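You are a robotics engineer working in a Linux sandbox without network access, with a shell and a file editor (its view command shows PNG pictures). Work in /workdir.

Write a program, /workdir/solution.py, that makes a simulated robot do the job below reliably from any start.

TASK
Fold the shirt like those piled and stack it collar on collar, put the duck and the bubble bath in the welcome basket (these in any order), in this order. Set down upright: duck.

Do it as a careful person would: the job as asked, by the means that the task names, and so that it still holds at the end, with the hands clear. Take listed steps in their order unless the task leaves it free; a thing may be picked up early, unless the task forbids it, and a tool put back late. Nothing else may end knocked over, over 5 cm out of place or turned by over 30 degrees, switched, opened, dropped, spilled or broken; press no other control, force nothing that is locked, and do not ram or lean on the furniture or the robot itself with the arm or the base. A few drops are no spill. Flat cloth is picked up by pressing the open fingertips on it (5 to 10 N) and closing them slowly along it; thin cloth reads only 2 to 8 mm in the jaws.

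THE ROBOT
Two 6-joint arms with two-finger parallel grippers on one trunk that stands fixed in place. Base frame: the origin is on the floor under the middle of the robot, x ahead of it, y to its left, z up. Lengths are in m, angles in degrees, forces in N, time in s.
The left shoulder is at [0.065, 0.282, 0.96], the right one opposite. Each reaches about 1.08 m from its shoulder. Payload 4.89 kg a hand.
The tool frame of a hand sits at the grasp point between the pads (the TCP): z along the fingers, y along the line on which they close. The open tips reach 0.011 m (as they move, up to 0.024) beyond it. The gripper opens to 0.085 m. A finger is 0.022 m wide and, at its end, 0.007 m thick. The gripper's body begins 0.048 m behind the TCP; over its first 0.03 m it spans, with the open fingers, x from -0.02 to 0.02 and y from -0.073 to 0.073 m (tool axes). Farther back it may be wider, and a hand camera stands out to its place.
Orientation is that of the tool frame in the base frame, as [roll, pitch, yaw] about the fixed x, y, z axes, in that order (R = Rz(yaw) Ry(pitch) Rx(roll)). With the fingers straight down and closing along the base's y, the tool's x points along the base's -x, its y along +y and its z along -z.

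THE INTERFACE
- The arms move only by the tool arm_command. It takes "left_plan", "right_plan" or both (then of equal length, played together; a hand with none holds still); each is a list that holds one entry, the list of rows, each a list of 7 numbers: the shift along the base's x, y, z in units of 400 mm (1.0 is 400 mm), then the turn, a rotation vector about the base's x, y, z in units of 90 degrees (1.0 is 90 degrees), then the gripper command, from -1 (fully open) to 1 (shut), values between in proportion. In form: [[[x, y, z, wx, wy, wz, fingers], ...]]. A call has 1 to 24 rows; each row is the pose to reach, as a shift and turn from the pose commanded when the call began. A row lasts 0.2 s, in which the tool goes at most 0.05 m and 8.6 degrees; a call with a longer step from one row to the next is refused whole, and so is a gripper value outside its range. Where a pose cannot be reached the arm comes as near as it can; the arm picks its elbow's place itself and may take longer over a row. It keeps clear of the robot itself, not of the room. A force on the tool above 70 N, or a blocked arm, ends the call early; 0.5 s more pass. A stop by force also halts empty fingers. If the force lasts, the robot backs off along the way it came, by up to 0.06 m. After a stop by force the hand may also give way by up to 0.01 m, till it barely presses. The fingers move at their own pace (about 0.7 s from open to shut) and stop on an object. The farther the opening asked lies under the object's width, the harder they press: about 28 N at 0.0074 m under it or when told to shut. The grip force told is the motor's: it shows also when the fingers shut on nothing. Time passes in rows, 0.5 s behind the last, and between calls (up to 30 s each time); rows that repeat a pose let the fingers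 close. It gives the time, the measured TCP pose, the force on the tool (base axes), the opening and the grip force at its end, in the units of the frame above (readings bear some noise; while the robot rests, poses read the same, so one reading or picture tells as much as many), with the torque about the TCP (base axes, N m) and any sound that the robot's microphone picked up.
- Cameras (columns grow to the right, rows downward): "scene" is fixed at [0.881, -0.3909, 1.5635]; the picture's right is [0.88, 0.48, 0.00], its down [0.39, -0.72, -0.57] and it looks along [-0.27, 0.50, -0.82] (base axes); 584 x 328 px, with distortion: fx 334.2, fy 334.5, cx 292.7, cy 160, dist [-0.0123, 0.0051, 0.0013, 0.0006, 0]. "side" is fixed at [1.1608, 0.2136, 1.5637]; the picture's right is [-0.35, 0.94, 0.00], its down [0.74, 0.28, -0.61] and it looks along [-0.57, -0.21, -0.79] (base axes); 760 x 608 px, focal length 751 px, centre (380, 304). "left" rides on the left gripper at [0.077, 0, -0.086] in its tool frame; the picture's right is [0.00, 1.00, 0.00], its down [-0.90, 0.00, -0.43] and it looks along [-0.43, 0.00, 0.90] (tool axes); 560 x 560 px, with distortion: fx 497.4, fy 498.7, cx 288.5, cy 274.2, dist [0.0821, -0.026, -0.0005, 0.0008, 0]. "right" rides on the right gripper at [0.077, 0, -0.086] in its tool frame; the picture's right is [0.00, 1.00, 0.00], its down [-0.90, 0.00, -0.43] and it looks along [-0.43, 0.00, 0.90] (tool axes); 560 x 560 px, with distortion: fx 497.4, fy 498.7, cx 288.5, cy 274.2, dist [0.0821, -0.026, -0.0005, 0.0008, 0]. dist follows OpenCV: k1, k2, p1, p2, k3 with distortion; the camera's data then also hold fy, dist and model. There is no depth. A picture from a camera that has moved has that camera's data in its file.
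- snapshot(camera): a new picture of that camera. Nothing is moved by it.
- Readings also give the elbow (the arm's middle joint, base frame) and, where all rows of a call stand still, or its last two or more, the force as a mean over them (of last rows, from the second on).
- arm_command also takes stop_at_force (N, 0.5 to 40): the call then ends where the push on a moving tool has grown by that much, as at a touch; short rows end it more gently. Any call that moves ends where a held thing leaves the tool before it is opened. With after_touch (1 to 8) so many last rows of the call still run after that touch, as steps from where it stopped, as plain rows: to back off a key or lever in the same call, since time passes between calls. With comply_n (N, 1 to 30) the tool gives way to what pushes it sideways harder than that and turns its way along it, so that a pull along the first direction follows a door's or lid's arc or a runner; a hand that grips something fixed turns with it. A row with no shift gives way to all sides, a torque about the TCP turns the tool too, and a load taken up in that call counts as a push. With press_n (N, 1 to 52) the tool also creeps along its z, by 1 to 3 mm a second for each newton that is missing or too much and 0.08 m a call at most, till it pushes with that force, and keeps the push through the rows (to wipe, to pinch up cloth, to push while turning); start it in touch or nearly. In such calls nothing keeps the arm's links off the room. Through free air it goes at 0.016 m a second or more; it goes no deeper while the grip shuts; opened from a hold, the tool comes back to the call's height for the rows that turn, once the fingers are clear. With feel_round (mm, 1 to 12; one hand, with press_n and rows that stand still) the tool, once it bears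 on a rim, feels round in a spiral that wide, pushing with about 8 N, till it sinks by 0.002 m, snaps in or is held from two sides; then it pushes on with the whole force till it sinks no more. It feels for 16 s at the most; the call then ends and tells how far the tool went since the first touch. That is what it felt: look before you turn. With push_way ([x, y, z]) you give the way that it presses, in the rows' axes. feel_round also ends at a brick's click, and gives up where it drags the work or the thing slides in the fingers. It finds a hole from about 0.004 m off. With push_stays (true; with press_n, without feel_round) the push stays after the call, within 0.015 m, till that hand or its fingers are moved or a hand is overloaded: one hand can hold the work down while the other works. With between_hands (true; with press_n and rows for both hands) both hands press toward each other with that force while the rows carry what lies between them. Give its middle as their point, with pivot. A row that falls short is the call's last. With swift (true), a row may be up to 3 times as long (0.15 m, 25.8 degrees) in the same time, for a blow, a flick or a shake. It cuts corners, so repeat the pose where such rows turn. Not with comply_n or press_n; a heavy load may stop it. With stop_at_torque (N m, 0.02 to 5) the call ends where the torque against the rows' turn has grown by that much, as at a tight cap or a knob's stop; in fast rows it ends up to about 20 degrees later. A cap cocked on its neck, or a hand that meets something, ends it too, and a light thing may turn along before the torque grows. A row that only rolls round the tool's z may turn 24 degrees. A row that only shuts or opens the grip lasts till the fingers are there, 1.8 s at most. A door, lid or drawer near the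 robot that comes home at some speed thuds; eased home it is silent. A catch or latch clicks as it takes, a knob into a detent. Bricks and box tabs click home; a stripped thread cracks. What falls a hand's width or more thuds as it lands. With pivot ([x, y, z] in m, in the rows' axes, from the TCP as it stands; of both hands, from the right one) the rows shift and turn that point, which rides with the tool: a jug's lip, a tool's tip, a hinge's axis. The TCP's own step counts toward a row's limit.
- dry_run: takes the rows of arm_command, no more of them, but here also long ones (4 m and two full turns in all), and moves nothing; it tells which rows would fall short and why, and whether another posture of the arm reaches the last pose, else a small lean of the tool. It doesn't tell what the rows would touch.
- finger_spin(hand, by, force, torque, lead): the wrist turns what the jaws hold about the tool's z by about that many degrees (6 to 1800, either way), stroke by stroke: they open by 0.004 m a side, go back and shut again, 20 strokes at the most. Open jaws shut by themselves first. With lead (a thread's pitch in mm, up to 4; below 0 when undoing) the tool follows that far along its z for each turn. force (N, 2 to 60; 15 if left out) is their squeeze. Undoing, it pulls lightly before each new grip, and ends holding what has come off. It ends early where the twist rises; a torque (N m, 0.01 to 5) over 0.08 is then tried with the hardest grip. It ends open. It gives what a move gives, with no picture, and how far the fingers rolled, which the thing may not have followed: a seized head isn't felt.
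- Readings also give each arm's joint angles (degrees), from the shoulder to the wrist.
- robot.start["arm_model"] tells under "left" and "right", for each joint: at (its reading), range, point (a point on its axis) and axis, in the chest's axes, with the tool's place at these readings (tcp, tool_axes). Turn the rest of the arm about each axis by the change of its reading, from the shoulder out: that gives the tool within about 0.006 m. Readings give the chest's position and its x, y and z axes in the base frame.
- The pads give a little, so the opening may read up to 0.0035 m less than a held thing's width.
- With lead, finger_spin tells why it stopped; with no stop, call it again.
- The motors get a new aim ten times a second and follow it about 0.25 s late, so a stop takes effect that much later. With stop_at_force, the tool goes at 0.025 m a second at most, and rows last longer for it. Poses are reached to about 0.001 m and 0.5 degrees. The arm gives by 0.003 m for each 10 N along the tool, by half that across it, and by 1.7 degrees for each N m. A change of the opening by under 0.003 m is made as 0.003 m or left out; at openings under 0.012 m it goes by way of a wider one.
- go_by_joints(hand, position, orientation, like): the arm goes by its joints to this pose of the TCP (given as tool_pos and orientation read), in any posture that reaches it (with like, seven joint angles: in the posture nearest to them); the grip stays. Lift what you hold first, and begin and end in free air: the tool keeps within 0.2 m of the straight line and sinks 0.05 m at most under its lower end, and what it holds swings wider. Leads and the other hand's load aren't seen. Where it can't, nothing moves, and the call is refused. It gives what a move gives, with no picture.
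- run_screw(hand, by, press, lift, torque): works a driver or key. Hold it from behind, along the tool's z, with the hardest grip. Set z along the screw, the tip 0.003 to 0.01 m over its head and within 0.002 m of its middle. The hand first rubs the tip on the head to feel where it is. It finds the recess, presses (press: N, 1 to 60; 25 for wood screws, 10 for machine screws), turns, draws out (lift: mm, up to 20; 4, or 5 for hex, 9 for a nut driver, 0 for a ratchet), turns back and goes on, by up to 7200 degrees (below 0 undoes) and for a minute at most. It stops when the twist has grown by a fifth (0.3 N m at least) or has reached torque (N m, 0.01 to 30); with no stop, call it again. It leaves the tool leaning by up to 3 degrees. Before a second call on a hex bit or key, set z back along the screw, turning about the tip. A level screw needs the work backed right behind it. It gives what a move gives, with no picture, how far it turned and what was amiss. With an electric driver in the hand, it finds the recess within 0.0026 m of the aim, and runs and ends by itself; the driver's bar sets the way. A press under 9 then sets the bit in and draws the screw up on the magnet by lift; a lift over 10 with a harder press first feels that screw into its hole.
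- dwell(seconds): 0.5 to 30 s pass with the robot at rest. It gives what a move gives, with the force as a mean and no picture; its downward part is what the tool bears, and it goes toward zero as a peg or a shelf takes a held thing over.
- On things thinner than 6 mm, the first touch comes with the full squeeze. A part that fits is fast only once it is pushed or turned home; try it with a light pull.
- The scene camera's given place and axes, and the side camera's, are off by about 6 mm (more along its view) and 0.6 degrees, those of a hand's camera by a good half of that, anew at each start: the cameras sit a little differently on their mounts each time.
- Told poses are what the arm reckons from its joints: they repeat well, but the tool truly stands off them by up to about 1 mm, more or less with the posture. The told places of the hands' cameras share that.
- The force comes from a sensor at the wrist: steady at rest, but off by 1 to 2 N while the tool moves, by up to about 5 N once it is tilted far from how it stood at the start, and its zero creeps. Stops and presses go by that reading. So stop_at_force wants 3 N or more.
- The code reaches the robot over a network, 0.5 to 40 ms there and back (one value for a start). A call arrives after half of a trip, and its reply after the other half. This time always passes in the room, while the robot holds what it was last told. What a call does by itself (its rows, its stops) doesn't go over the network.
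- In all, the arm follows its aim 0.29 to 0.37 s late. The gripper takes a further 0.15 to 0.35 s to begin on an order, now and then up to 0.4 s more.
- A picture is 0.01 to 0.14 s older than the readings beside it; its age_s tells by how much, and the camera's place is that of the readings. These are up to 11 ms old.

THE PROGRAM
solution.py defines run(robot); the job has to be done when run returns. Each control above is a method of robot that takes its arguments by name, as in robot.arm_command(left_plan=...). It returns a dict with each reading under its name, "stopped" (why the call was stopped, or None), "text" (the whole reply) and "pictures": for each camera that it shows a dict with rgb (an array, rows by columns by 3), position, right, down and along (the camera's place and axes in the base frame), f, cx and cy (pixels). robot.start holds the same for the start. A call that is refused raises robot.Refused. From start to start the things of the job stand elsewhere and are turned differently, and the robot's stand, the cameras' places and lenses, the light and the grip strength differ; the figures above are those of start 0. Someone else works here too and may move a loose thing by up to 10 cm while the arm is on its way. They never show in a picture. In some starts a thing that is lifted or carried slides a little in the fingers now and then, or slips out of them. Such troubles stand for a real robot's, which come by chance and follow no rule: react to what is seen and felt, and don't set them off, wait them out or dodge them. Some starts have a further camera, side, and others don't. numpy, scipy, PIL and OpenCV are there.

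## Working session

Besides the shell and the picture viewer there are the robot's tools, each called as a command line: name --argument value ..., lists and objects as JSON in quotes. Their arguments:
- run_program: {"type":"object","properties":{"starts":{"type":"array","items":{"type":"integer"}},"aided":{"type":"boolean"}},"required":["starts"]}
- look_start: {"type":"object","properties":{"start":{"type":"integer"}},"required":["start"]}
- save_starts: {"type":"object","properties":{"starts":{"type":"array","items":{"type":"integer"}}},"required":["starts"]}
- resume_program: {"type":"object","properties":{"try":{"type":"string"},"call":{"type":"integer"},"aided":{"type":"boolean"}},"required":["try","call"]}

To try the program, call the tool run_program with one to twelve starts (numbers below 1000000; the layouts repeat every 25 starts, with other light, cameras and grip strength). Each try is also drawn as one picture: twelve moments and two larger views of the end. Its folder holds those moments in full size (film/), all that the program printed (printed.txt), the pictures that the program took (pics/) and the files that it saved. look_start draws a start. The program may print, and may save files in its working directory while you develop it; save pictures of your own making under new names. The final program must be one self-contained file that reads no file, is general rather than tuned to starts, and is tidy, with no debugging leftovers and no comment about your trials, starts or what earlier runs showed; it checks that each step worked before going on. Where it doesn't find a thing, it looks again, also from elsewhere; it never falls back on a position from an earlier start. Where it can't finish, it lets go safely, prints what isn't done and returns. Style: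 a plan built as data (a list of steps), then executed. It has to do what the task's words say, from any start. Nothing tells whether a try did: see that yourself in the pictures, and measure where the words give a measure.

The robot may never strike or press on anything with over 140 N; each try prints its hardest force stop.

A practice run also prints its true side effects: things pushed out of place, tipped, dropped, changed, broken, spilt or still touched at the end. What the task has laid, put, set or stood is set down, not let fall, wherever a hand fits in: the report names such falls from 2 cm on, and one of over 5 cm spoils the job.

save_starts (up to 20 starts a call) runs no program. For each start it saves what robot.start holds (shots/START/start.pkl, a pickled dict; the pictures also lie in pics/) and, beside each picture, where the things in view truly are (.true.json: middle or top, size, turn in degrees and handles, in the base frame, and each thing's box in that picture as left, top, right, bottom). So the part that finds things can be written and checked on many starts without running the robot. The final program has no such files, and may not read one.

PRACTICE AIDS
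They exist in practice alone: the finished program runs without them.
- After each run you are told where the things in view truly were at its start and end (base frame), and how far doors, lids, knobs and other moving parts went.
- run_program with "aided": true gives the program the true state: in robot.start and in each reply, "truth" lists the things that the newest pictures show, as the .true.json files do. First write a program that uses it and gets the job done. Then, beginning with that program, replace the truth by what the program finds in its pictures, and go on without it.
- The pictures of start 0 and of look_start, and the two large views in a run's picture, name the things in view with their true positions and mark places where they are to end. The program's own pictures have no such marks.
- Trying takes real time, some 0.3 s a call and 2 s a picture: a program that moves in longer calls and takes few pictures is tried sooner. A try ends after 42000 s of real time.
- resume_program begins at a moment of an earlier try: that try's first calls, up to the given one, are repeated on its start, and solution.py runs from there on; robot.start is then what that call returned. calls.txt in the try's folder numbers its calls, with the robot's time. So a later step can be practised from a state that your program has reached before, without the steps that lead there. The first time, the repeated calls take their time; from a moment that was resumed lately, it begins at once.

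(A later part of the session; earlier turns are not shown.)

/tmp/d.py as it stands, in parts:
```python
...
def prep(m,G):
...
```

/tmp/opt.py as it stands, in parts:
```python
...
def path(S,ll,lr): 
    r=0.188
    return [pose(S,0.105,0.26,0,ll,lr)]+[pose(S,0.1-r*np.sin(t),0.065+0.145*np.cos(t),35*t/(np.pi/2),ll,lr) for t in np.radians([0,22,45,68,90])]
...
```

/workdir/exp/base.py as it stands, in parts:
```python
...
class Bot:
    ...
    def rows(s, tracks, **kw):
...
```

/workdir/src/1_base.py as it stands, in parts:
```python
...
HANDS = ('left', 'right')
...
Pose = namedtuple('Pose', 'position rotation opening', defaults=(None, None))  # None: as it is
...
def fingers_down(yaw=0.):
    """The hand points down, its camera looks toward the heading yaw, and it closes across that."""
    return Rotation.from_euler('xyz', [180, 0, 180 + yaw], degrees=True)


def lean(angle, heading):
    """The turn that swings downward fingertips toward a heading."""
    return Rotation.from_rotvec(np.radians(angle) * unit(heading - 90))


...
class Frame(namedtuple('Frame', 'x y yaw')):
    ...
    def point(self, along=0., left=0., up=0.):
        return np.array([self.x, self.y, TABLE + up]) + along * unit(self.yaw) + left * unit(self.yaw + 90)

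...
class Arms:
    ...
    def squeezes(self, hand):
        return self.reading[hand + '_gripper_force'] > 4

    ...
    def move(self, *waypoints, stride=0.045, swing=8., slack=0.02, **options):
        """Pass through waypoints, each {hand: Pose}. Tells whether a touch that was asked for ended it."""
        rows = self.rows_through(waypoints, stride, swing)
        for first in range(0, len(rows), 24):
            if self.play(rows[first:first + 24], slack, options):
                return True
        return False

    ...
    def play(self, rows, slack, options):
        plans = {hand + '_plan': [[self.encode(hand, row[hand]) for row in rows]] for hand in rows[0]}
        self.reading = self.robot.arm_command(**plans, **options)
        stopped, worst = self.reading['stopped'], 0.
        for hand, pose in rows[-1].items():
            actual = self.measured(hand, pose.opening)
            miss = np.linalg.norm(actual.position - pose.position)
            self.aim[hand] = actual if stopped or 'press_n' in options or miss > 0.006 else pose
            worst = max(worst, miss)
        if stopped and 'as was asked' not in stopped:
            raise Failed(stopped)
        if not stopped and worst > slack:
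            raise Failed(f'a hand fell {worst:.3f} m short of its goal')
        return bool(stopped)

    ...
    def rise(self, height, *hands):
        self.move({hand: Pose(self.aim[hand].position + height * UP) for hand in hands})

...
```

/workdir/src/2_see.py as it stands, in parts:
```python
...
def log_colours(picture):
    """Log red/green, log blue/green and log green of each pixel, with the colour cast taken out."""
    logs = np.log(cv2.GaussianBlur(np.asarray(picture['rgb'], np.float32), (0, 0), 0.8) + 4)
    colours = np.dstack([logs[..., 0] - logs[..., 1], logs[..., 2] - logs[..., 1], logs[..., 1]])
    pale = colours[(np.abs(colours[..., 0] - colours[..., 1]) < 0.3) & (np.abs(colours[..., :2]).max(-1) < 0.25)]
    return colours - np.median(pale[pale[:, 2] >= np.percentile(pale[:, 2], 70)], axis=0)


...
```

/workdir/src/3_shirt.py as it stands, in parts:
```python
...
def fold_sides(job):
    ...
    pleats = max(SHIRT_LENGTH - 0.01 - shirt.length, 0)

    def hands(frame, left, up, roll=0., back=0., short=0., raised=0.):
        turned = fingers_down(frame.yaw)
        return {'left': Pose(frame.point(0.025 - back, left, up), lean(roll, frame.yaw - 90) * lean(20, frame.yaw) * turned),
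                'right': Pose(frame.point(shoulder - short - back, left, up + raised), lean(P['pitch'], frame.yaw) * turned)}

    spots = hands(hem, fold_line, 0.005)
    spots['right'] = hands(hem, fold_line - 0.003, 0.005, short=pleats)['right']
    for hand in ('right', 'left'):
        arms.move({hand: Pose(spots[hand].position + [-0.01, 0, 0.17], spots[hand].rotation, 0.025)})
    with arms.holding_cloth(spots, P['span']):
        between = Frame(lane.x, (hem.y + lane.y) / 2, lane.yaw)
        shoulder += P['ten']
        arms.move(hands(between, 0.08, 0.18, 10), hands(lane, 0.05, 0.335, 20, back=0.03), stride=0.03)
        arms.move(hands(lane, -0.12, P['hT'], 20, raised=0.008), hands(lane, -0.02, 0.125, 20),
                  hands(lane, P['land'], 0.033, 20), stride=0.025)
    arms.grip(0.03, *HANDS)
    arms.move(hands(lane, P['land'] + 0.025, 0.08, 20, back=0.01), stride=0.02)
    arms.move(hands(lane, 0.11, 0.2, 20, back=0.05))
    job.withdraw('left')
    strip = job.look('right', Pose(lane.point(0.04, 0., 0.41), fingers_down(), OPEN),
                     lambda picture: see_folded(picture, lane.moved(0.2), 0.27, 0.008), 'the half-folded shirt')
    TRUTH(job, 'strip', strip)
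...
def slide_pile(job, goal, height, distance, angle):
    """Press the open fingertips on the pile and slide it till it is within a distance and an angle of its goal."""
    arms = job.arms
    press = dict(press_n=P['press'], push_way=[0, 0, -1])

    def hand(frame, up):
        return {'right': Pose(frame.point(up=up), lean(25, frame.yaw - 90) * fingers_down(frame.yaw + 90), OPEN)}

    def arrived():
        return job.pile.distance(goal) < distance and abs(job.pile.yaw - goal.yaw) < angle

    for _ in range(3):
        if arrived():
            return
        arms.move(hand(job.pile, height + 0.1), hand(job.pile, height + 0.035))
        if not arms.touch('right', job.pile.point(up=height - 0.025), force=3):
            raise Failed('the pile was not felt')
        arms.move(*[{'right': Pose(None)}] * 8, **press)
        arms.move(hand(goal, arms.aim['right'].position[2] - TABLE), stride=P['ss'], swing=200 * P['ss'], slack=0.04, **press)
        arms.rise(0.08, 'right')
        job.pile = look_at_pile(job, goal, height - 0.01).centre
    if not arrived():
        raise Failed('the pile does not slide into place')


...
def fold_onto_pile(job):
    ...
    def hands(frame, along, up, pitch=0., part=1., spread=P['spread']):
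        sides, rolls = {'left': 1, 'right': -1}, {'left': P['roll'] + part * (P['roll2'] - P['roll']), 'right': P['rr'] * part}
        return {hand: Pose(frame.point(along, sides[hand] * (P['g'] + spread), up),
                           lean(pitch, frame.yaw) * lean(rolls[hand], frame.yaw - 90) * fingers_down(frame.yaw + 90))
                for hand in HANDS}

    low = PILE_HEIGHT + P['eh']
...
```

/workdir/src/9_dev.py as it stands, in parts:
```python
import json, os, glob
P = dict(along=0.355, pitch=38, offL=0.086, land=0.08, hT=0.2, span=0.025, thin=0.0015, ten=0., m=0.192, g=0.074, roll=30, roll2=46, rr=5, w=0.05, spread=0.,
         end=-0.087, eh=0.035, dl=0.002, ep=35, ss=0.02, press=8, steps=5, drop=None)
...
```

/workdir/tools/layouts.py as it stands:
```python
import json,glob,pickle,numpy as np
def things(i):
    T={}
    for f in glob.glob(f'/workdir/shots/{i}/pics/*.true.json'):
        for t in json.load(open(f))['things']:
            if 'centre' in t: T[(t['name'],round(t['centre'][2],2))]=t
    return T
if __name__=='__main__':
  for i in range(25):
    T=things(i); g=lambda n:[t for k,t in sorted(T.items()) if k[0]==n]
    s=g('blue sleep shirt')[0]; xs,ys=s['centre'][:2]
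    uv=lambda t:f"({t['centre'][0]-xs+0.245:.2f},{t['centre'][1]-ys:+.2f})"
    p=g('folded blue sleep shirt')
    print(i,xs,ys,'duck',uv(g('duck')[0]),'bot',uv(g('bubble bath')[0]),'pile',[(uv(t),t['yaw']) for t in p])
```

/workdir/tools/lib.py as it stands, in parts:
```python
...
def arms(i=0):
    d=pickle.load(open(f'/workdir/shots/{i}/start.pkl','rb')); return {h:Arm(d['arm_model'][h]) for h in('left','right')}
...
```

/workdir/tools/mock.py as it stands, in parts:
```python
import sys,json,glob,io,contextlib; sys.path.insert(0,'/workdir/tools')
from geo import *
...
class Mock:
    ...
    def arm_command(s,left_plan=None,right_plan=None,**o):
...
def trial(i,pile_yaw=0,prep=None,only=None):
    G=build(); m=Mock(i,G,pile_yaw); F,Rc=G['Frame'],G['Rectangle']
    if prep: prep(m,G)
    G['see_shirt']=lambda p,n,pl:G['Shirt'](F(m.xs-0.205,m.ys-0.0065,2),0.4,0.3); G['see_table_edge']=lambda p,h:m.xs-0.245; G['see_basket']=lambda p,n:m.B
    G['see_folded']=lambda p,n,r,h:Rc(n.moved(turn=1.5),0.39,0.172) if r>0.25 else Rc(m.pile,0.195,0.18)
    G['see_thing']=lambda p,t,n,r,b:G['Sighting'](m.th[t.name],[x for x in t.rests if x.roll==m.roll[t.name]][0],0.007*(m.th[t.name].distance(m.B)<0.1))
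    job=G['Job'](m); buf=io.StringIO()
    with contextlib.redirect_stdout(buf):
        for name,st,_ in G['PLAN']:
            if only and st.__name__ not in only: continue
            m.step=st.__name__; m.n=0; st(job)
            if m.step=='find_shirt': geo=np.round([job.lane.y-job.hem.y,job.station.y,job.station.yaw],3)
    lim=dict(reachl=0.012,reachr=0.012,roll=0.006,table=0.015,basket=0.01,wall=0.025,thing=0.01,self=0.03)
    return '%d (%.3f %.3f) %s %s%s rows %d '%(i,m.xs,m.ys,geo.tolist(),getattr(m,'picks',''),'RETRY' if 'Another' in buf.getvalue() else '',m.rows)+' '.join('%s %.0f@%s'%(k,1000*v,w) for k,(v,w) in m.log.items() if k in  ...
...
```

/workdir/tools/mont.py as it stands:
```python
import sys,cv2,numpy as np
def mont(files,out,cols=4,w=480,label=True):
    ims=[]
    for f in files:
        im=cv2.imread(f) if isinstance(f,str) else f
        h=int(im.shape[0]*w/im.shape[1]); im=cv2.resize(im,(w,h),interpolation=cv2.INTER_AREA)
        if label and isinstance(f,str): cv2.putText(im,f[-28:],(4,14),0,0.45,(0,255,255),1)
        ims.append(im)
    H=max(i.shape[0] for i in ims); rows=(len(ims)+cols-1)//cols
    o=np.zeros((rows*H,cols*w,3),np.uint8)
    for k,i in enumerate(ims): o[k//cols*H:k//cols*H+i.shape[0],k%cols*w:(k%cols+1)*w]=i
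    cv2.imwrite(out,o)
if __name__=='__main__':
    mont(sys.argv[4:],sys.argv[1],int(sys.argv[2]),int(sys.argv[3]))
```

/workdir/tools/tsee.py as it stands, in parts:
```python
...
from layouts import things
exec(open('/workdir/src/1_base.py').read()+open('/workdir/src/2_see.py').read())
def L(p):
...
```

View /workdir/v/a.png

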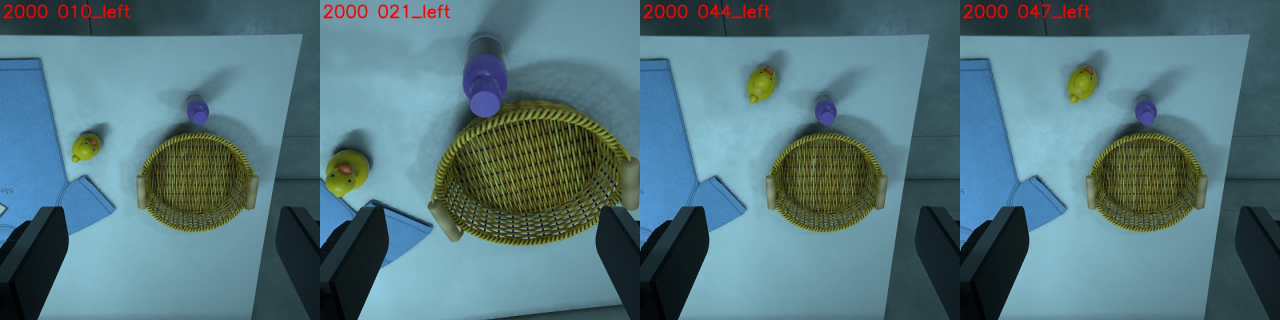

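```bash
cd /workdir && cat > /tmp/c3.py <<'E'
import glob,cv2,numpy as np
from multiprocessing import Pool
def f(a):
    out=[]
    for p in sorted(glob.glob(a[0]+f'/pics/*_{a[1]}.png'))[1:]:
        logs=np.log(cv2.GaussianBlur(cv2.imread(p)[:,:,::-1].astype(np.float32),(0,0),0.8)+4)[::3,::3]
        c=np.dstack([logs[...,0]-logs[...,1],logs[...,2]-logs[...,1],logs[...,1]])
        pale=c[(np.abs(c[...,0]-c[...,1])<0.3)&(np.abs(c[...,:2]).max(-1)<0.25)]
        old=np.median(pale[pale[:,2]>=np.percentile(pale[:,2],70)],axis=0)
        L=logs.sum(-1); new=np.median(c[L>=np.percentile(L,80)],axis=0); out.append([*old,*new])
    o=np.array(out)
    if not len(o): return ''
    m=np.median(o[:,3:],0)
    return '%s %s n%d white %5.2f %5.2f %.1f  spread new %.2f old %.2f'%(a[0][5:],a[1][0],len(o),*m,np.abs(o[:,3:5]-m[:2]).max(),np.abs(o[:,:2]-m[:2]).max())
for l in Pool().map(f,[(r,h) for r in sorted(glob.glob('runs/028*')) for h in('left','right')]): print(l)
E
OMP_NUM_THREADS=1 python3 /tmp/c3.py
```

```text
028_start2000 l n41 white -0.32  0.08 5.1  spread new 0.00 old 0.29
028_start2000 r n16 white  0.01 -0.14 5.0  spread new 0.01 old 0.01
028_start2001 l n22 white  0.01 -0.11 5.0  spread new 0.01 old 0.01
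028_start2001 r n16 white -0.03 -0.07 5.0  spread new 0.01 old 0.01
028_start2002 l n46 white  0.00 -0.07 4.9  spread new 0.02 old 0.02
028_start2002 r n18 white -0.03 -0.06 5.0  spread new 0.01 old 0.01
028_start2003 l n28 white -0.03 -0.10 4.9  spread new 0.02 old 0.02
028_start2003 r n15 white -0.03 -0.08 4.9  spread new 0.01 old 0.01
028_start2004 l n28 white  0.01 -0.11 5.0  spread new 0.01 old 0.01
028_start2004 r n16 white  0.05 -0.13 5.1  spread new 0.00 old 0.00
028_start2005 l n28 white -0.04 -0.07 4.9  spread new 0.02 old 0.01
028_start2005 r n16 white  0.01 -0.12 4.9  spread new 0.00 old 0.00
028_start2006 l n28 white -0.02 -0.11 4.9  spread new 0.02 old 0.02
028_start2006 r n15 white -0.02 -0.12 5.0  spread new 0.02 old 0.02
028_start2007 l n28 white -0.02 -0.10 5.0  spread new 0.01 old 0.01
028_start2007 r n15 white -0.01 -0.09 4.9  spread new 0.01 old 0.01
028_start2008 l n28 white  0.01 -0.12 5.1  spread new 0.01 old 0.01
028_start2008 r n16 white -0.02 -0.08 5.3  spread new 0.00 old 0.00
028_start2009 l n27 white -0.01 -0.11 4.9  spread new 0.01 old 0.01
028_start2009 r n16 white  0.01 -0.13 4.9  spread new 0.00 old 0.00
028_start2010 l n22 white  0.03 -0.11 5.1  spread new 0.02 old 0.02
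028_start2010 r n16 white  0.01 -0.09 5.1  spread new 0.00 old 0.00
028_start2011 l n11 white -0.01 -0.13 4.9  spread new 0.00 old 0.00
028_start2011 r n14 white -0.00 -0.13 5.0  spread new 0.01 old 0.01
```

```bash
cd /workdir && python3 - <<'E'
def sub(path, old, new, count=1):
    s=open(path).read(); assert old in s, (path, old[:60]); open(path,'w').write(s.replace(old,new,count))
B,S,H,T,D='src/1_base.py','src/2_see.py','src/3_shirt.py','src/4_things.py','src/9_dev.py'
sub(S,'''    """Log red/green, log blue/green and log green of each pixel, with the colour cast taken out."""''','''    """Log red/green, log blue/green and log green of each pixel, relative to the bright table top."""''')
sub(S,'''    pale = colours[(np.abs(colours[..., 0] - colours[..., 1]) < 0.3) & (np.abs(colours[..., :2]).max(-1) < 0.25)]
    return colours - np.median(pale[pale[:, 2] >= np.percentile(pale[:, 2], 70)], axis=0)
''','''    brightness = logs.sum(-1)
    return colours - np.median(colours[brightness >= np.percentile(brightness, 80)], axis=0)
''')
sub(B,'''        self.reading = self.robot.arm_command(**plans, **options)
''','''        empty = not any(self.squeezes(hand) for hand in rows[0])
        self.reading = self.robot.arm_command(**plans, **options)
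''')
sub(B,'''        if stopped and 'as was asked' not in stopped:
''','''        if stopped and 'left the tool' in stopped and empty:  # open fingers came off what they pressed on
            return self.move(rows[-1], slack=slack, **options)
        if stopped and 'as was asked' not in stopped:
''')
sub(H,'''        sides, rolls = {'left': 1, 'right': -1}, {'left': P['roll'] + part * (P['roll2'] - P['roll']), 'right': P['rr'] * part}
        return {hand: Pose(frame.point(along, sides[hand] * (P['g'] + spread), up),
                           lean(pitch, frame.yaw) * lean(rolls[hand], frame.yaw - 90) * fingers_down(frame.yaw + 90))
                for hand in HANDS}
''','''        sides, rolls = {'left': P['gL'] + spread, 'right': -P['gR'] - spread}, {'left': P['roll'] + part * (P['roll2'] - P['roll']), 'right': P['r0'] + (P['rr'] - P['r0']) * part}
        yaws = {'left': 90, 'right': P['cam']}
        return {hand: Pose(frame.point(along, sides[hand], up),
                           lean(pitch, frame.yaw) * lean(rolls[hand], frame.yaw - 90) * fingers_down(frame.yaw + yaws[hand]))
                for hand in HANDS}
''')
sub(H,"fold_line - 0.003, 0.005","fold_line - P['dR'], 0.005")
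sub(H,"20, raised=0.008)","20, raised=P['raised'])")
sub(H,'''        arms.rise(0.08, 'right')
''','''        job.pile = goal
        arms.rise(0.08, 'right')
''')
sub(D,"g=0.074,","gL=0.074, gR=0.074, r0=0, cam=90, dR=0.003, raised=0.008,")
sub(D,"span=0.025","span=0.03"); sub(D,"ten=0.,","ten=0.004,")
M='tools/mock.py'
sub(M,"    if prep: prep(m,G)\n","    if prep: prep(m,G)\n    G['P'].update(eval(os.environ.get('V','{}')))\n")
sub(M,"import sys,json","import os,sys,json")
E
cat src/*.py > solution.py
for v in "dict(gR=0.05)" "dict(gL=0.058,gR=0.05,cam=-90,rr=0)" "dict(gL=0.05,gR=0.045,cam=-90,rr=0,roll=34,roll2=52)" "dict(rr=-20)" "dict(gL=0.058,gR=0.05,r0=-15,rr=-20)"; do echo "$v"; V="$v" OMP_NUM_THREADS=1 python3 tools/mock.py "[1,2,6,16,20,19,3]" 2>&1 | grep -o "^[0-9]* \|[a-z]* -\?[0-9]*@fold_onto_pile:[0-9]*" | tr '\n' ' ' | sed 's/@fold_onto_pile//g'; echo; done
```

```text
dict(gR=0.05)
1  2  6  16  20  19  3  
dict(gL=0.058,gR=0.05,cam=-90,rr=0)
1  reachl 6:3 self 2:1 2  reachl 6:3 self 2:1 6  self 2:1 16  self 2:2 20  self 2:1 19  self 2:2 3  self 2:1 
dict(gL=0.05,gR=0.045,cam=-90,rr=0,roll=34,roll2=52)
1  reachl 8:3 self 1:6 2  reachl 8:3 self 1:6 6  self 1:6 16  self 1:6 20  self 1:6 19  self 1:6 3  self 1:6 
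dict(rr=-20)
1  roll 3:8 wall 8:8 2  roll 3:8 wall 8:8 6  wall -18:8 16  wall -22:8 20  19  wall 1:8 3  wall -42:8 
dict(gL=0.058,gR=0.05,r0=-15,rr=-20)
1  reachl 6:3 roll 3:8 2  reachl 6:3 roll 3:8 6  wall 0:8 16  wall -5:8 20  19  wall 19:8 3  wall -24:8 
```

```bash
cd /workdir && sed -i 's/thing=0.01,self=0.03)/thing=0.01,self=float(os.environ.get("SELF",0.03)))/' tools/mock.py; for v in "dict(gR=0.05,rr=0)" "dict(gL=0.058,gR=0.05,rr=0)" "dict(gL=0.054,gR=0.046,rr=0,roll=36,roll2=50)"  "dict(gR=0.06,r0=15,rr=-3,roll=36,roll2=50)"; do echo "$v"; SELF=0.06 V="$v" OMP_NUM_THREADS=1 python3 tools/mock.py "[1,2,6,16,20,19,3]" 2>&1 | grep -o "^[0-9]* \|[a-z]* -\?[0-9]*@fold_onto_pile:[0-9]*" | tr '\n' ' ' | sed 's/@fold_onto_pile//g'; echo; done; cat tools/geo.py | head -50
```

```text
dict(gR=0.05,rr=0)
1  self 32:3 2  self 32:3 6  self 32:3 16  20  self 32:3 19  self 32:3 3  self 32:3 
dict(gL=0.058,gR=0.05,rr=0)
1  reachl 6:3 self 17:3 2  reachl 6:3 self 17:3 6  self 17:3 16  self 17:3 20  self 17:3 19  self 17:3 3  self 17:3 
dict(gL=0.054,gR=0.046,rr=0,roll=36,roll2=50)
1  self 22:3 2  self 22:2 6  self 22:2 16  20  self 22:2 19  self 22:2 3  self 22:2 
dict(gR=0.06,r0=15,rr=-3,roll=36,roll2=50)
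1  basket 1:5 self 22:3 2  basket 1:3 self 22:3 6  self 22:3 16  20  basket 1:3 self 22:3 19  self 22:3 3  self 22:3 wall 19:8 
import sys; sys.path.insert(0,'/workdir/tools')
import numpy as np
from scipy.spatial.transform import Rotation as Rot
BASE={'left':np.array([0.06,0.42,0.96]),'right':np.array([0.06,-0.42,0.96])}
def arm(hand,p,R):
    """margin of reach, wrist roll, link points (elbow, wrist1, wrist2, W)"""
    M=R.as_matrix(); z=M[:,2]; W=p-0.242*z; d=W-BASE[hand]; s=-1 if hand=='left' else 1
    q1=np.arctan2(d[1],d[0])-s*np.arcsin(0.130/np.hypot(*d[:2])); f=np.array([np.cos(q1),np.sin(q1),0]); n=np.array([-f[1],f[0],0])
    u=np.cross(z,n); u/=np.linalg.norm(u); P4=W-0.1*u; e=P4-BASE[hand]; r,h=e@f,e[2]; L=np.hypot(r,h)
    c=np.clip((0.425**2+L*L-0.392**2)/(2*0.425*L),-1,1); a=np.arctan2(h,r)+np.arccos(c)
    E=BASE[hand]+0.425*(np.cos(a)*f+np.sin(a)*np.array([0,0,1]))
    roll=np.degrees(np.arctan2(np.cross(u,-M[:,0])@z,u@-M[:,0]))
    return 0.8165-L,roll,[E,P4-s*0.127*n,P4,W]
def box(x,y,z,st=0.01):
    g=[np.linspace(a,b,int(abs(b-a)/st)+2) for a,b in (x,y,z)]; P=np.stack(np.meshgrid(*g),-1).reshape(-1,3)
    return P[sum((P[:,i]==g[i][0])|(P[:,i]==g[i][-1]) for i in range(3))>=2]
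def cyl(r,z0,z1): return np.array([[r*np.cos(a),r*np.sin(a),z] for a in np.arange(0,6.28,0.4) for z in np.arange(z0,z1,0.015)])
FIX=np.vstack([box((-0.02,0.02),(-0.045,0.045),(-0.1,-0.048)),cyl(0.0375,-0.16,-0.078),cyl(0.045,-0.29,-0.16),box((0.066,0.1),(-0.025,0.025),(-0.135,-0.10)),box((-0.057,-0.032),(-0.025,0.025),(-0.14,-0.10))])
def cloud(p,R,w):
    F=[]; tip=0.011+0.013*np.sqrt(max(0,1-(w/0.085)**2))
    for s in(-1,1):
        for z,y,x in ((tip,0.007,0.011),(0,0.008,0.011),(-0.015,0.015,0.013),(-0.03,0.024,0.014),(-0.048,0.03,0.02),(-0.07,0.03,0.02)):
            F+=[[a*x,s*(w/2+b*y),z] for a in(-1,1) for b in(0,1)]
    return p+R.apply(np.vstack([F,FIX])),len(F)
def basket_clear(C,B):
    d=C[:,:2]-B; r=np.hypot(*d.T); h=C[:,2]-0.74
    wall=np.hypot(np.maximum(np.abs(r-0.098)-0.007,0),np.maximum(h-0.05,0))
    hd=np.sqrt(np.maximum(np.abs(d[:,0])-0.035,0)**2+(np.abs(d[:,1])-0.1)**2+np.maximum(h-0.062,0)**2)-0.009
    return min(wall.min(),hd.min())
if __name__=='__main__':
    from lib import arms,ori
    A=arms(0)
    for h,p,R in (('left',[0.85,-0.15,0.76],ori(90,45,-90)),('right',[0.68,-0.44,0.8],ori(105,0)),('left',[0.75,-0.35,1.0],ori(130,45,-50)),('right',[1.02,-0.1,0.76],ori(0,40,0))):
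        q,e=A[h].ik(np.array(p),R,n=200); m,roll,P=arm(h,np.array(p),R); print(round(e,4),np.degrees(q).round(),round(m,3),round(roll),np.round(P[1],3),A[h].fk(q)[2][3].round(3))
```

```bash
cd /workdir && python3 - <<'E'
A=dict(gR=0.05,rr=0); B=dict(gL=0.054,gR=0.046,rr=0,roll=36,roll2=50); D=dict(dR=0.013,raised=-0.008)
S=[2026,2035,2037,2040,2041,2043,2044,2045,2048,2051,2060,2062]
V=[B,A,B,D,B,A,D,{**B,**D},A,D,B,{**B,**D}]
print(dict(zip(S,V)),file=open('keyed.txt','w'))
E
sed -i "s/str(g('P')\[0\]\['v'\]).replace(\"'\",'').replace(' ','')/str(g('P')[0]['v']).replace(\"'\",'').replace(' ','').replace('0.0','.')[:44]/" tools/rep.py; cat src/*.py > solution.py
```

```text
(no output)
```

run_program --starts '[2026,2035,2037,2040,2041,2043,2044,2045,2048,2051,2060,2062]' --aided true

```text
start 2026: the program ran to its end; ended at 108 s after 62 calls; force stops 0; side effects: shirt pile was pushed out of place; picture: runs/029_start2026/film.png
truly, at the start (base frame, m): blue sleep shirt middle [0.895, -0.335, 0.742], its own corners (two of the hem, then the upper outer ends) [[0.685, -0.191, 0.742], [0.695, -0.492, 0.743], [1.004, -0.561, 0.743], [0.988, -0.101, 0.743]], the middle of its top edge [1.075, -0.329, 0.742], 100% lying open; duck middle [0.736, 0.114, 0.767], turned -62.0 degrees; welcome basket top [0.9, 0.065, 0.747], turned 0.0 degrees; bubble bath middle [0.719, 0.004, 0.786], turned 97.0 degrees; welcome basket middle [0.9, 0.065, 0.775], turned 0.0 degrees; folded blue sleep shirt middle [0.79, -0.655, 0.77], turned -82.0 degrees; folded blue sleep shirt middle [0.797, -0.657, 0.75], turned -84.0 degrees
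truly, at the end (base frame, m): blue sleep shirt middle [0.702, -0.464, 0.795], its own corners (two of the hem, then the upper outer ends) [[0.749, -0.393, 0.794], [0.791, -0.471, 0.788], [0.753, -0.454, 0.788], [0.758, -0.473, 0.803]], the middle of its top edge [0.787, -0.404, 0.783], 29% lying open; duck middle [0.736, 0.114, 0.767], turned -62.0 degrees; welcome basket top [0.9, 0.065, 0.747], turned 0.0 degrees; bubble bath middle [0.719, 0.004, 0.786], turned 97.0 degrees; folded blue sleep shirt middle [0.712, -0.452, 0.77], turned -57.0 degrees; folded blue sleep shirt middle [0.719, -0.457, 0.75], turned -59.0 degrees
The shirt is on its pile; the duck and the bubble bath stand in the basket.

start 2035: the program ran to its end; ended at 109 s after 62 calls; force stops 0; side effects: shirt pile was pushed out of place; picture: runs/029_start2035/film.png
truly, at the start (base frame, m): blue sleep shirt middle [0.845, -0.285, 0.742], its own corners (two of the hem, then the upper outer ends) [[0.635, -0.141, 0.742], [0.645, -0.442, 0.743], [0.954, -0.511, 0.743], [0.938, -0.051, 0.743]], the middle of its top edge [1.025, -0.279, 0.742], 100% lying open; duck middle [0.683, 0.184, 0.767], turned 112.0 degrees; welcome basket top [0.85, 0.115, 0.747], turned 0.0 degrees; bubble bath middle [0.68, 0.038, 0.786], turned 104.0 degrees; welcome basket middle [0.85, 0.115, 0.775], turned 0.0 degrees; folded blue sleep shirt middle [0.757, -0.626, 0.77], turned -72.0 degrees
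truly, at the end (base frame, m): blue sleep shirt middle [0.652, -0.43, 0.795], its own corners (two of the hem, then the upper outer ends) [[0.698, -0.33, 0.79], [0.725, -0.446, 0.791], [0.717, -0.41, 0.791], [0.687, -0.429, 0.801]], the middle of its top edge [0.745, -0.389, 0.782], 31% lying open; duck middle [0.683, 0.184, 0.767], turned 112.0 degrees; welcome basket top [0.85, 0.115, 0.747], turned 0.0 degrees; bubble bath middle [0.68, 0.038, 0.786], turned 104.0 degrees; folded blue sleep shirt middle [0.667, -0.427, 0.77], turned -68.0 degrees; folded blue sleep shirt middle [0.674, -0.427, 0.75], turned -71.0 degrees
The shirt is on its pile; the duck and the bubble bath stand in the basket.

start 2037: the program ran to its end; ended at 102 s after 60 calls; force stops 0; side effects: shirt pile was pushed out of place; picture: runs/029_start2037/film.png
truly, at the start (base frame, m): blue sleep shirt middle [0.845, -0.185, 0.742], its own corners (two of the hem, then the upper outer ends) [[0.635, -0.041, 0.742], [0.645, -0.342, 0.743], [0.954, -0.411, 0.743], [0.938, 0.049, 0.743]], the middle of its top edge [1.025, -0.179, 0.742], 100% lying open; duck middle [0.663, 0.242, 0.767], turned 98.0 degrees; welcome basket top [0.85, 0.215, 0.747], turned 0.0 degrees; bubble bath middle [0.642, 0.161, 0.786], turned 108.0 degrees; folded blue sleep shirt middle [0.792, -0.535, 0.77], turned -101.0 degrees; folded blue sleep shirt middle [0.794, -0.543, 0.75], turned -104.0 degrees; welcome basket middle [0.85, 0.215, 0.775], turned 0.0 degrees
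truly, at the end (base frame, m): blue sleep shirt middle [0.66, -0.36, 0.795], its own corners (two of the hem, then the upper outer ends) [[0.73, -0.317, 0.799], [0.745, -0.396, 0.791], [0.711, -0.357, 0.79], [0.708, -0.383, 0.806]], the middle of its top edge [0.751, -0.324, 0.784], 28% lying open; duck middle [0.663, 0.242, 0.767], turned 98.0 degrees; welcome basket top [0.85, 0.215, 0.747], turned 0.0 degrees; bubble bath middle [0.642, 0.161, 0.786], turned 108.0 degrees; folded blue sleep shirt middle [0.671, -0.356, 0.77], turned -77.0 degrees; folded blue sleep shirt middle [0.678, -0.358, 0.75], turned -79.0 degrees
The shirt is on its pile; the duck and the bubble bath stand in the basket.

start 2040: the program ran to its end; ended at 103 s after 60 calls; force stops 0; side effects: shirt pile was pushed out of place; picture: runs/029_start2040/film.png
truly, at the start (base frame, m): blue sleep shirt middle [0.895, -0.185, 0.742], its own corners (two of the hem, then the upper outer ends) [[0.685, -0.041, 0.742], [0.695, -0.342, 0.743], [1.004, -0.411, 0.743], [0.988, 0.049, 0.743]], the middle of its top edge [1.075, -0.179, 0.742], 100% lying open; duck middle [0.745, 0.24, 0.767], turned 178.0 degrees; welcome basket top [0.9, 0.215, 0.747], turned 0.0 degrees; bubble bath middle [0.721, 0.131, 0.786], turned 128.0 degrees; folded blue sleep shirt middle [0.833, -0.543, 0.77], turned -89.0 degrees; welcome basket middle [0.9, 0.215, 0.775], turned 0.0 degrees; folded blue sleep shirt middle [0.84, -0.549, 0.75], turned -92.0 degrees
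truly, at the end (base frame, m): blue sleep shirt middle [0.705, -0.367, 0.794], its own corners (two of the hem, then the upper outer ends) [[0.76, -0.266, 0.787], [0.802, -0.391, 0.786], [0.749, -0.363, 0.792], [0.76, -0.372, 0.805]], the middle of its top edge [0.795, -0.333, 0.782], 30% lying open; duck middle [0.745, 0.24, 0.767], turned 178.0 degrees; welcome basket top [0.9, 0.215, 0.747], turned 0.0 degrees; bubble bath middle [0.721, 0.131, 0.786], turned 128.0 degrees; folded blue sleep shirt middle [0.718, -0.359, 0.77], turned -71.0 degrees; folded blue sleep shirt middle [0.725, -0.359, 0.75], turned -73.0 degrees
The shirt is on its pile; the duck and the bubble bath stand in the basket.

start 2041: the program ran to its end; ended at 100 s after 60 calls; force stops 0; side effects: shirt pile was pushed out of place; picture: runs/029_start2041/film.png
truly, at the start (base frame, m): blue sleep shirt middle [0.895, -0.135, 0.742], its own corners (two of the hem, then the upper outer ends) [[0.685, 0.009, 0.742], [0.695, -0.292, 0.743], [1.004, -0.361, 0.743], [0.988, 0.099, 0.743]], the middle of its top edge [1.075, -0.129, 0.742], 100% lying open; duck middle [0.749, 0.211, 0.767], turned -83.0 degrees; welcome basket top [0.9, 0.265, 0.747], turned 0.0 degrees; bubble bath middle [0.745, 0.371, 0.786], turned -9.0 degrees; welcome basket middle [0.9, 0.265, 0.775], turned 0.0 degrees
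truly, at the end (base frame, m): blue sleep shirt middle [0.702, -0.303, 0.794], its own corners (two of the hem, then the upper outer ends) [[0.76, -0.25, 0.793], [0.791, -0.338, 0.788], [0.758, -0.316, 0.79], [0.743, -0.294, 0.786]], the middle of its top edge [0.806, -0.279, 0.782], 30% lying open; duck middle [0.749, 0.211, 0.767], turned -83.0 degrees; welcome basket top [0.9, 0.265, 0.747], turned 0.0 degrees; bubble bath middle [0.745, 0.371, 0.786], turned -9.0 degrees; folded blue sleep shirt middle [0.716, -0.3, 0.77], turned -76.0 degrees; folded blue sleep shirt middle [0.724, -0.302, 0.75], turned -79.0 degrees
The shirt is on its pile; the duck and the bubble bath stand in the basket.

start 2043: the program ran to its end; ended at 106 s after 60 calls; force stops 0; side effects: shirt pile was pushed out of place; picture: runs/029_start2043/film.png
truly, at the start (base frame, m): blue sleep shirt middle [0.845, -0.185, 0.742], its own corners (two of the hem, then the upper outer ends) [[0.635, -0.041, 0.742], [0.645, -0.342, 0.743], [0.954, -0.411, 0.743], [0.938, 0.049, 0.743]], the middle of its top edge [1.025, -0.179, 0.742], 100% lying open; duck middle [0.683, 0.263, 0.767], turned 123.0 degrees; welcome basket top [0.85, 0.215, 0.747], turned 0.0 degrees; bubble bath middle [0.689, 0.096, 0.786], turned -93.0 degrees; welcome basket middle [0.85, 0.215, 0.775], turned 0.0 degrees; folded blue sleep shirt middle [0.77, -0.511, 0.77], turned -90.0 degrees; folded blue sleep shirt middle [0.776, -0.517, 0.75], turned -92.0 degrees
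truly, at the end (base frame, m): blue sleep shirt middle [0.654, -0.353, 0.794], its own corners (two of the hem, then the upper outer ends) [[0.708, -0.239, 0.785], [0.74, -0.388, 0.789], [0.7, -0.352, 0.785], [0.704, -0.374, 0.793]], the middle of its top edge [0.755, -0.329, 0.782], 31% lying open; duck middle [0.683, 0.263, 0.767], turned 123.0 degrees; welcome basket top [0.85, 0.215, 0.747], turned 0.0 degrees; bubble bath middle [0.689, 0.096, 0.786], turned -93.0 degrees; folded blue sleep shirt middle [0.665, -0.35, 0.77], turned -78.0 degrees; folded blue sleep shirt middle [0.672, -0.352, 0.75], turned -81.0 degrees
The shirt is on its pile; the duck and the bubble bath stand in the basket.

start 2044: the program ran to its end; ended at 102 s after 60 calls; force stops 0; side effects: shirt pile was pushed out of place; picture: runs/029_start2044/film.png
truly, at the start (base frame, m): blue sleep shirt middle [0.845, -0.185, 0.742], its own corners (two of the hem, then the upper outer ends) [[0.635, -0.041, 0.742], [0.645, -0.342, 0.743], [0.954, -0.411, 0.743], [0.938, 0.049, 0.743]], the middle of its top edge [1.025, -0.179, 0.742], 100% lying open; duck middle [0.694, 0.272, 0.767], turned 102.0 degrees; welcome basket top [0.85, 0.215, 0.747], turned 0.0 degrees; bubble bath middle [0.656, 0.198, 0.786], turned 6.0 degrees; folded blue sleep shirt middle [0.768, -0.507, 0.77], turned -88.0 degrees; folded blue sleep shirt middle [0.775, -0.513, 0.75], turned -91.0 degrees; welcome basket middle [0.85, 0.215, 0.775], turned 0.0 degrees
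truly, at the end (base frame, m): blue sleep shirt middle [0.659, -0.361, 0.795], its own corners (two of the hem, then the upper outer ends) [[0.734, -0.268, 0.796], [0.753, -0.397, 0.786], [0.705, -0.355, 0.792], [0.706, -0.385, 0.799]], the middle of its top edge [0.753, -0.335, 0.784], 29% lying open; duck middle [0.694, 0.272, 0.767], turned 102.0 degrees; welcome basket top [0.85, 0.215, 0.747], turned 0.0 degrees; bubble bath middle [0.656, 0.198, 0.786], turned 6.0 degrees; folded blue sleep shirt middle [0.672, -0.353, 0.77], turned -79.0 degrees; folded blue sleep shirt middle [0.679, -0.355, 0.75], turned -81.0 degrees
The shirt is on its pile; the duck and the bubble bath stand in the basket.

start 2045: the program ran to its end; ended at 111 s after 62 calls; force stops 0; side effects: shirt pile was pushed out of place; picture: runs/029_start2045/film.png
truly, at the start (base frame, m): blue sleep shirt middle [0.845, -0.335, 0.742], its own corners (two of the hem, then the upper outer ends) [[0.635, -0.191, 0.742], [0.645, -0.492, 0.743], [0.954, -0.561, 0.743], [0.938, -0.101, 0.743]], the middle of its top edge [1.025, -0.329, 0.742], 100% lying open; duck middle [0.663, 0.153, 0.767], turned -59.0 degrees; welcome basket top [0.85, 0.065, 0.747], turned 0.0 degrees; bubble bath middle [0.688, 0.037, 0.786], turned 165.0 degrees; welcome basket middle [0.85, 0.065, 0.775], turned 0.0 degrees
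truly, at the end (base frame, m): blue sleep shirt middle [0.653, -0.459, 0.796], its own corners (two of the hem, then the upper outer ends) [[0.704, -0.408, 0.792], [0.735, -0.484, 0.797], [0.711, -0.458, 0.787], [0.703, -0.465, 0.793]], the middle of its top edge [0.739, -0.393, 0.782], 29% lying open; duck middle [0.663, 0.153, 0.767], turned -59.0 degrees; welcome basket top [0.85, 0.065, 0.747], turned 0.0 degrees; bubble bath middle [0.688, 0.037, 0.786], turned 165.0 degrees; folded blue sleep shirt middle [0.663, -0.448, 0.77], turned -64.0 degrees; folded blue sleep shirt middle [0.671, -0.45, 0.75], turned -66.0 degrees
The shirt is on its pile; the duck and the bubble bath stand in the basket.

start 2048: the program ran to its end; ended at 110 s after 62 calls; force stops 0; side effects: shirt pile was pushed out of place; picture: runs/029_start2048/film.png
truly, at the start (base frame, m): blue sleep shirt middle [0.895, -0.285, 0.742], its own corners (two of the hem, then the upper outer ends) [[0.685, -0.141, 0.742], [0.695, -0.442, 0.743], [1.004, -0.511, 0.743], [0.988, -0.051, 0.743]], the middle of its top edge [1.075, -0.279, 0.742], 100% lying open; duck middle [0.725, 0.205, 0.767], turned -166.0 degrees; welcome basket top [0.9, 0.115, 0.747], turned 0.0 degrees; bubble bath middle [0.732, 0.123, 0.786], turned -94.0 degrees
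truly, at the end (base frame, m): blue sleep shirt middle [0.704, -0.431, 0.794], its own corners (two of the hem, then the upper outer ends) [[0.744, -0.346, 0.794], [0.79, -0.435, 0.792], [0.757, -0.429, 0.791], [0.759, -0.414, 0.79]], the middle of its top edge [0.798, -0.381, 0.782], 32% lying open; duck middle [0.725, 0.205, 0.767], turned -166.0 degrees; welcome basket top [0.9, 0.115, 0.747], turned 0.0 degrees; bubble bath middle [0.732, 0.123, 0.786], turned -94.0 degrees; folded blue sleep shirt middle [0.716, -0.429, 0.77], turned -62.0 degrees; folded blue sleep shirt middle [0.723, -0.431, 0.75], turned -65.0 degrees
The shirt is on its pile; the duck and the bubble bath stand in the basket.

start 2051: the program ran to its end; ended at 109 s after 62 calls; force stops 0; side effects: shirt pile was pushed out of place; picture: runs/029_start2051/film.png
truly, at the start (base frame, m): blue sleep shirt middle [0.895, -0.335, 0.742], its own corners (two of the hem, then the upper outer ends) [[0.685, -0.191, 0.742], [0.695, -0.492, 0.743], [1.004, -0.561, 0.743], [0.988, -0.101, 0.743]], the middle of its top edge [1.075, -0.329, 0.742], 100% lying open; duck middle [0.736, 0.114, 0.767], turned -62.0 degrees; welcome basket top [0.9, 0.065, 0.747], turned 0.0 degrees; bubble bath middle [0.719, 0.004, 0.786], turned 97.0 degrees
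truly, at the end (base frame, m): blue sleep shirt middle [0.707, -0.465, 0.793], its own corners (two of the hem, then the upper outer ends) [[0.739, -0.369, 0.787], [0.817, -0.484, 0.789], [0.768, -0.464, 0.789], [0.764, -0.486, 0.802]], the middle of its top edge [0.784, -0.398, 0.785], 31% lying open; duck middle [0.736, 0.114, 0.767], turned -62.0 degrees; welcome basket top [0.9, 0.065, 0.747], turned 0.0 degrees; bubble bath middle [0.719, 0.004, 0.786], turned 97.0 degrees; folded blue sleep shirt middle [0.714, -0.455, 0.77], turned -58.0 degrees; folded blue sleep shirt middle [0.721, -0.459, 0.75], turned -61.0 degrees
The shirt is on its pile; the duck and the bubble bath stand in the basket.

start 2060: the program ran to its end; ended at 110 s after 62 calls; force stops 0; side effects: shirt pile was pushed out of place; picture: runs/029_start2060/film.png
truly, at the start (base frame, m): blue sleep shirt middle [0.845, -0.285, 0.742], its own corners (two of the hem, then the upper outer ends) [[0.635, -0.141, 0.742], [0.645, -0.442, 0.743], [0.954, -0.511, 0.743], [0.938, -0.051, 0.743]], the middle of its top edge [1.025, -0.279, 0.742], 100% lying open; duck middle [0.683, 0.184, 0.767], turned 112.0 degrees; welcome basket top [0.85, 0.115, 0.747], turned 0.0 degrees; bubble bath middle [0.68, 0.038, 0.786], turned 104.0 degrees; welcome basket middle [0.85, 0.115, 0.775], turned 0.0 degrees
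truly, at the end (base frame, m): blue sleep shirt middle [0.656, -0.433, 0.798], its own corners (two of the hem, then the upper outer ends) [[0.701, -0.363, 0.792], [0.726, -0.439, 0.795], [0.726, -0.436, 0.798], [0.704, -0.45, 0.81]], the middle of its top edge [0.749, -0.39, 0.782], 30% lying open; duck middle [0.683, 0.184, 0.767], turned 112.0 degrees; welcome basket top [0.85, 0.115, 0.747], turned 0.0 degrees; bubble bath middle [0.68, 0.038, 0.786], turned 104.0 degrees; folded blue sleep shirt middle [0.669, -0.425, 0.77], turned -69.0 degrees; folded blue sleep shirt middle [0.676, -0.425, 0.75], turned -71.0 degrees
The shirt is on its pile; the duck and the bubble bath stand in the basket.

start 2062: the program ran to its end; ended at 104 s after 60 calls; force stops 0; side effects: shirt pile was pushed out of place; picture: runs/029_start2062/film.png
truly, at the start (base frame, m): blue sleep shirt middle [0.845, -0.185, 0.742], its own corners (two of the hem, then the upper outer ends) [[0.635, -0.041, 0.742], [0.645, -0.342, 0.743], [0.954, -0.411, 0.743], [0.938, 0.049, 0.743]], the middle of its top edge [1.025, -0.179, 0.742], 100% lying open; duck middle [0.663, 0.242, 0.767], turned 98.0 degrees; welcome basket top [0.85, 0.215, 0.747], turned 0.0 degrees; bubble bath middle [0.642, 0.161, 0.786], turned 108.0 degrees; welcome basket middle [0.85, 0.215, 0.775], turned 0.0 degrees; folded blue sleep shirt middle [0.792, -0.535, 0.77], turned -101.0 degrees
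truly, at the end (base frame, m): blue sleep shirt middle [0.657, -0.356, 0.795], its own corners (two of the hem, then the upper outer ends) [[0.72, -0.293, 0.789], [0.732, -0.375, 0.79], [0.703, -0.366, 0.787], [0.706, -0.391, 0.8]], the middle of its top edge [0.763, -0.334, 0.782], 29% lying open; duck middle [0.663, 0.242, 0.767], turned 98.0 degrees; welcome basket top [0.85, 0.215, 0.747], turned 0.0 degrees; bubble bath middle [0.642, 0.161, 0.786], turned 108.0 degrees; folded blue sleep shirt middle [0.671, -0.35, 0.77], turned -79.0 degrees; folded blue sleep shirt middle [0.678, -0.352, 0.75], turned -82.0 degrees
The shirt is on its pile; the duck and the bubble bath stand in the basket.
```

```bash
cd /workdir; python3 tools/rep.py ni 029 | cut -c1-170
```

```text
029:2026 {gL:.54,gR:.46,rr:0,roll:36,roll2:50} strip 175 w8,7 seen 200x183 C 85,81 83,-86 -92,74 -86,-84 neck 89,-1 hem 63,29 56,-59 top 39
029:2035 {gR:.5,rr:0} strip 181 w8,7 seen 200x199 C 74,98 82,-98 -96,79 -99,-86 neck 87,6 hem 65,78 47,-39 top 38
029:2037 {gL:.54,gR:.46,rr:0,roll:36,roll2:50} strip 183 w8,7 seen 200x188 C 82,89 81,-71 -85,81 -90,-87 neck 85,13 hem 66,25 63,-56 top 44
029:2040 {dR:.13,raised:-.08} strip 183 w5,6 seen 194x195 C 60,104 86,-86 -93,74 -97,-82 neck 81,0 hem 70,74 69,-58 top 35
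029:2041 {gL:.54,gR:.46,rr:0,roll:36,roll2:50} strip 184 w6,7 seen 201x195 C 79,95 87,-87 -96,84 -95,-88 neck 92,-1 hem 55,38 64,-55 top 41
029:2043 {gR:.5,rr:0} strip 176 w7,8 seen 202x208 C 64,110 83,-89 -89,75 -89,-86 neck 92,2 hem 65,100 65,-53 top 37
029:2044 {dR:.13,raised:-.08} strip 176 w6,8 seen 194x188 C 64,100 85,-79 -94,72 -94,-91 neck 83,2 hem 77,72 71,-59 top 38
029:2045 {gL:.54,gR:.46,rr:0,roll:36,roll2:50,dR:.13, strip 183 w8,8 seen 197x187 C 91,80 73,-90 -86,75 -90,-84 neck 92,16 hem 54,18 49,-64 top 40
029:2048 {gR:.5,rr:0} strip 187 w8,8 seen 214x207 C 70,107 88,-83 -94,85 -94,-90 neck 95,4 hem 64,60 63,-40 top 38
029:2051 {dR:.13,raised:-.08} strip 182 w7,6 seen 204x197 C 65,101 84,-79 -98,67 -91,-87 neck 90,11 hem 67,60 72,-79 top 36
029:2060 {gL:.54,gR:.46,rr:0,roll:36,roll2:50} strip 173 w7,6 seen 190x190 C 78,87 69,-100 -94,81 -92,-86 neck 87,4 hem 52,46 48,-33 top 42
029:2062 {gL:.54,gR:.46,rr:0,roll:36,roll2:50,dR:.13, strip 179 w6,7 seen 198x175 C 81,83 93,-79 -90,77 -102,-78 neck 93,-2 hem 59,47 55,-36 top 39
```

View /workdir/v/a.png

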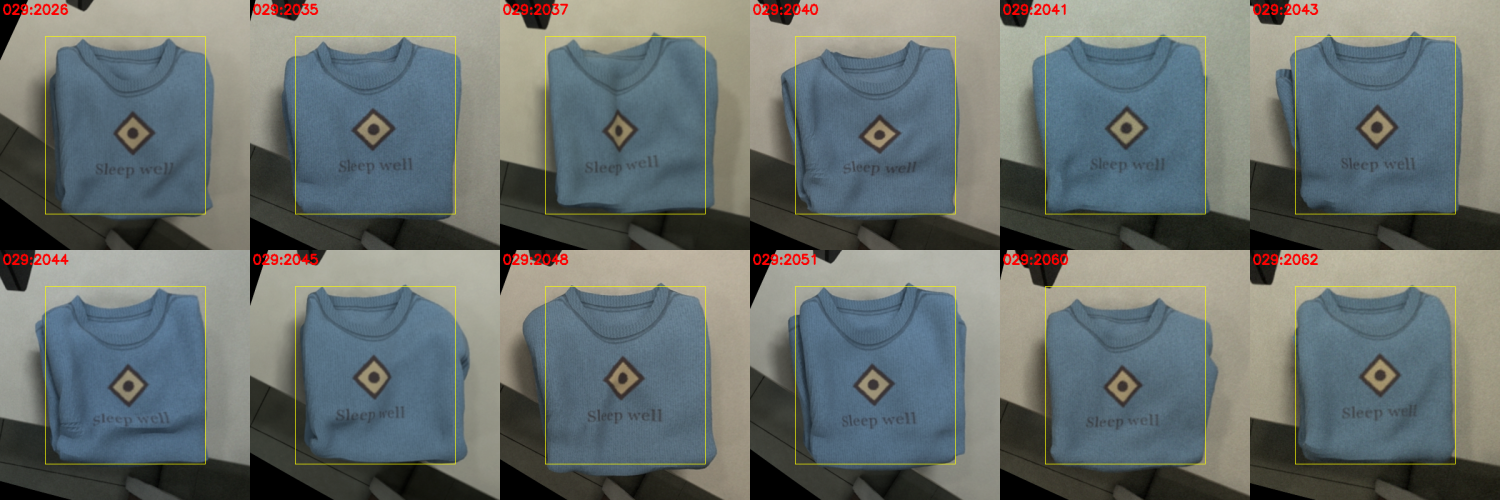

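```bash
cd /workdir && cat > tools/strips.py <<'E'
import sys,glob,cv2,json; sys.path.insert(0,'/workdir/tools')
import numpy as np
ims=[]
for r in sorted(sum([glob.glob(f'runs/{a}*') for a in sys.argv[1:]],[])):
    for f in sorted(glob.glob(r+'/dev_strip*.png')):
        im=cv2.resize(cv2.imread(f)[:,95:305],(126,240),interpolation=cv2.INTER_AREA); cv2.putText(im,r.split('start')[1],(4,232),0,0.6,(0,0,255),2); ims.append(im)
while len(ims)%12: ims.append(ims[0]*0)
cv2.imwrite('v/a.png',np.vstack([np.hstack(ims[i:i+12]) for i in range(0,len(ims),12)]))
E
python3 tools/strips.py 028 029
```

```text
(no output)
```

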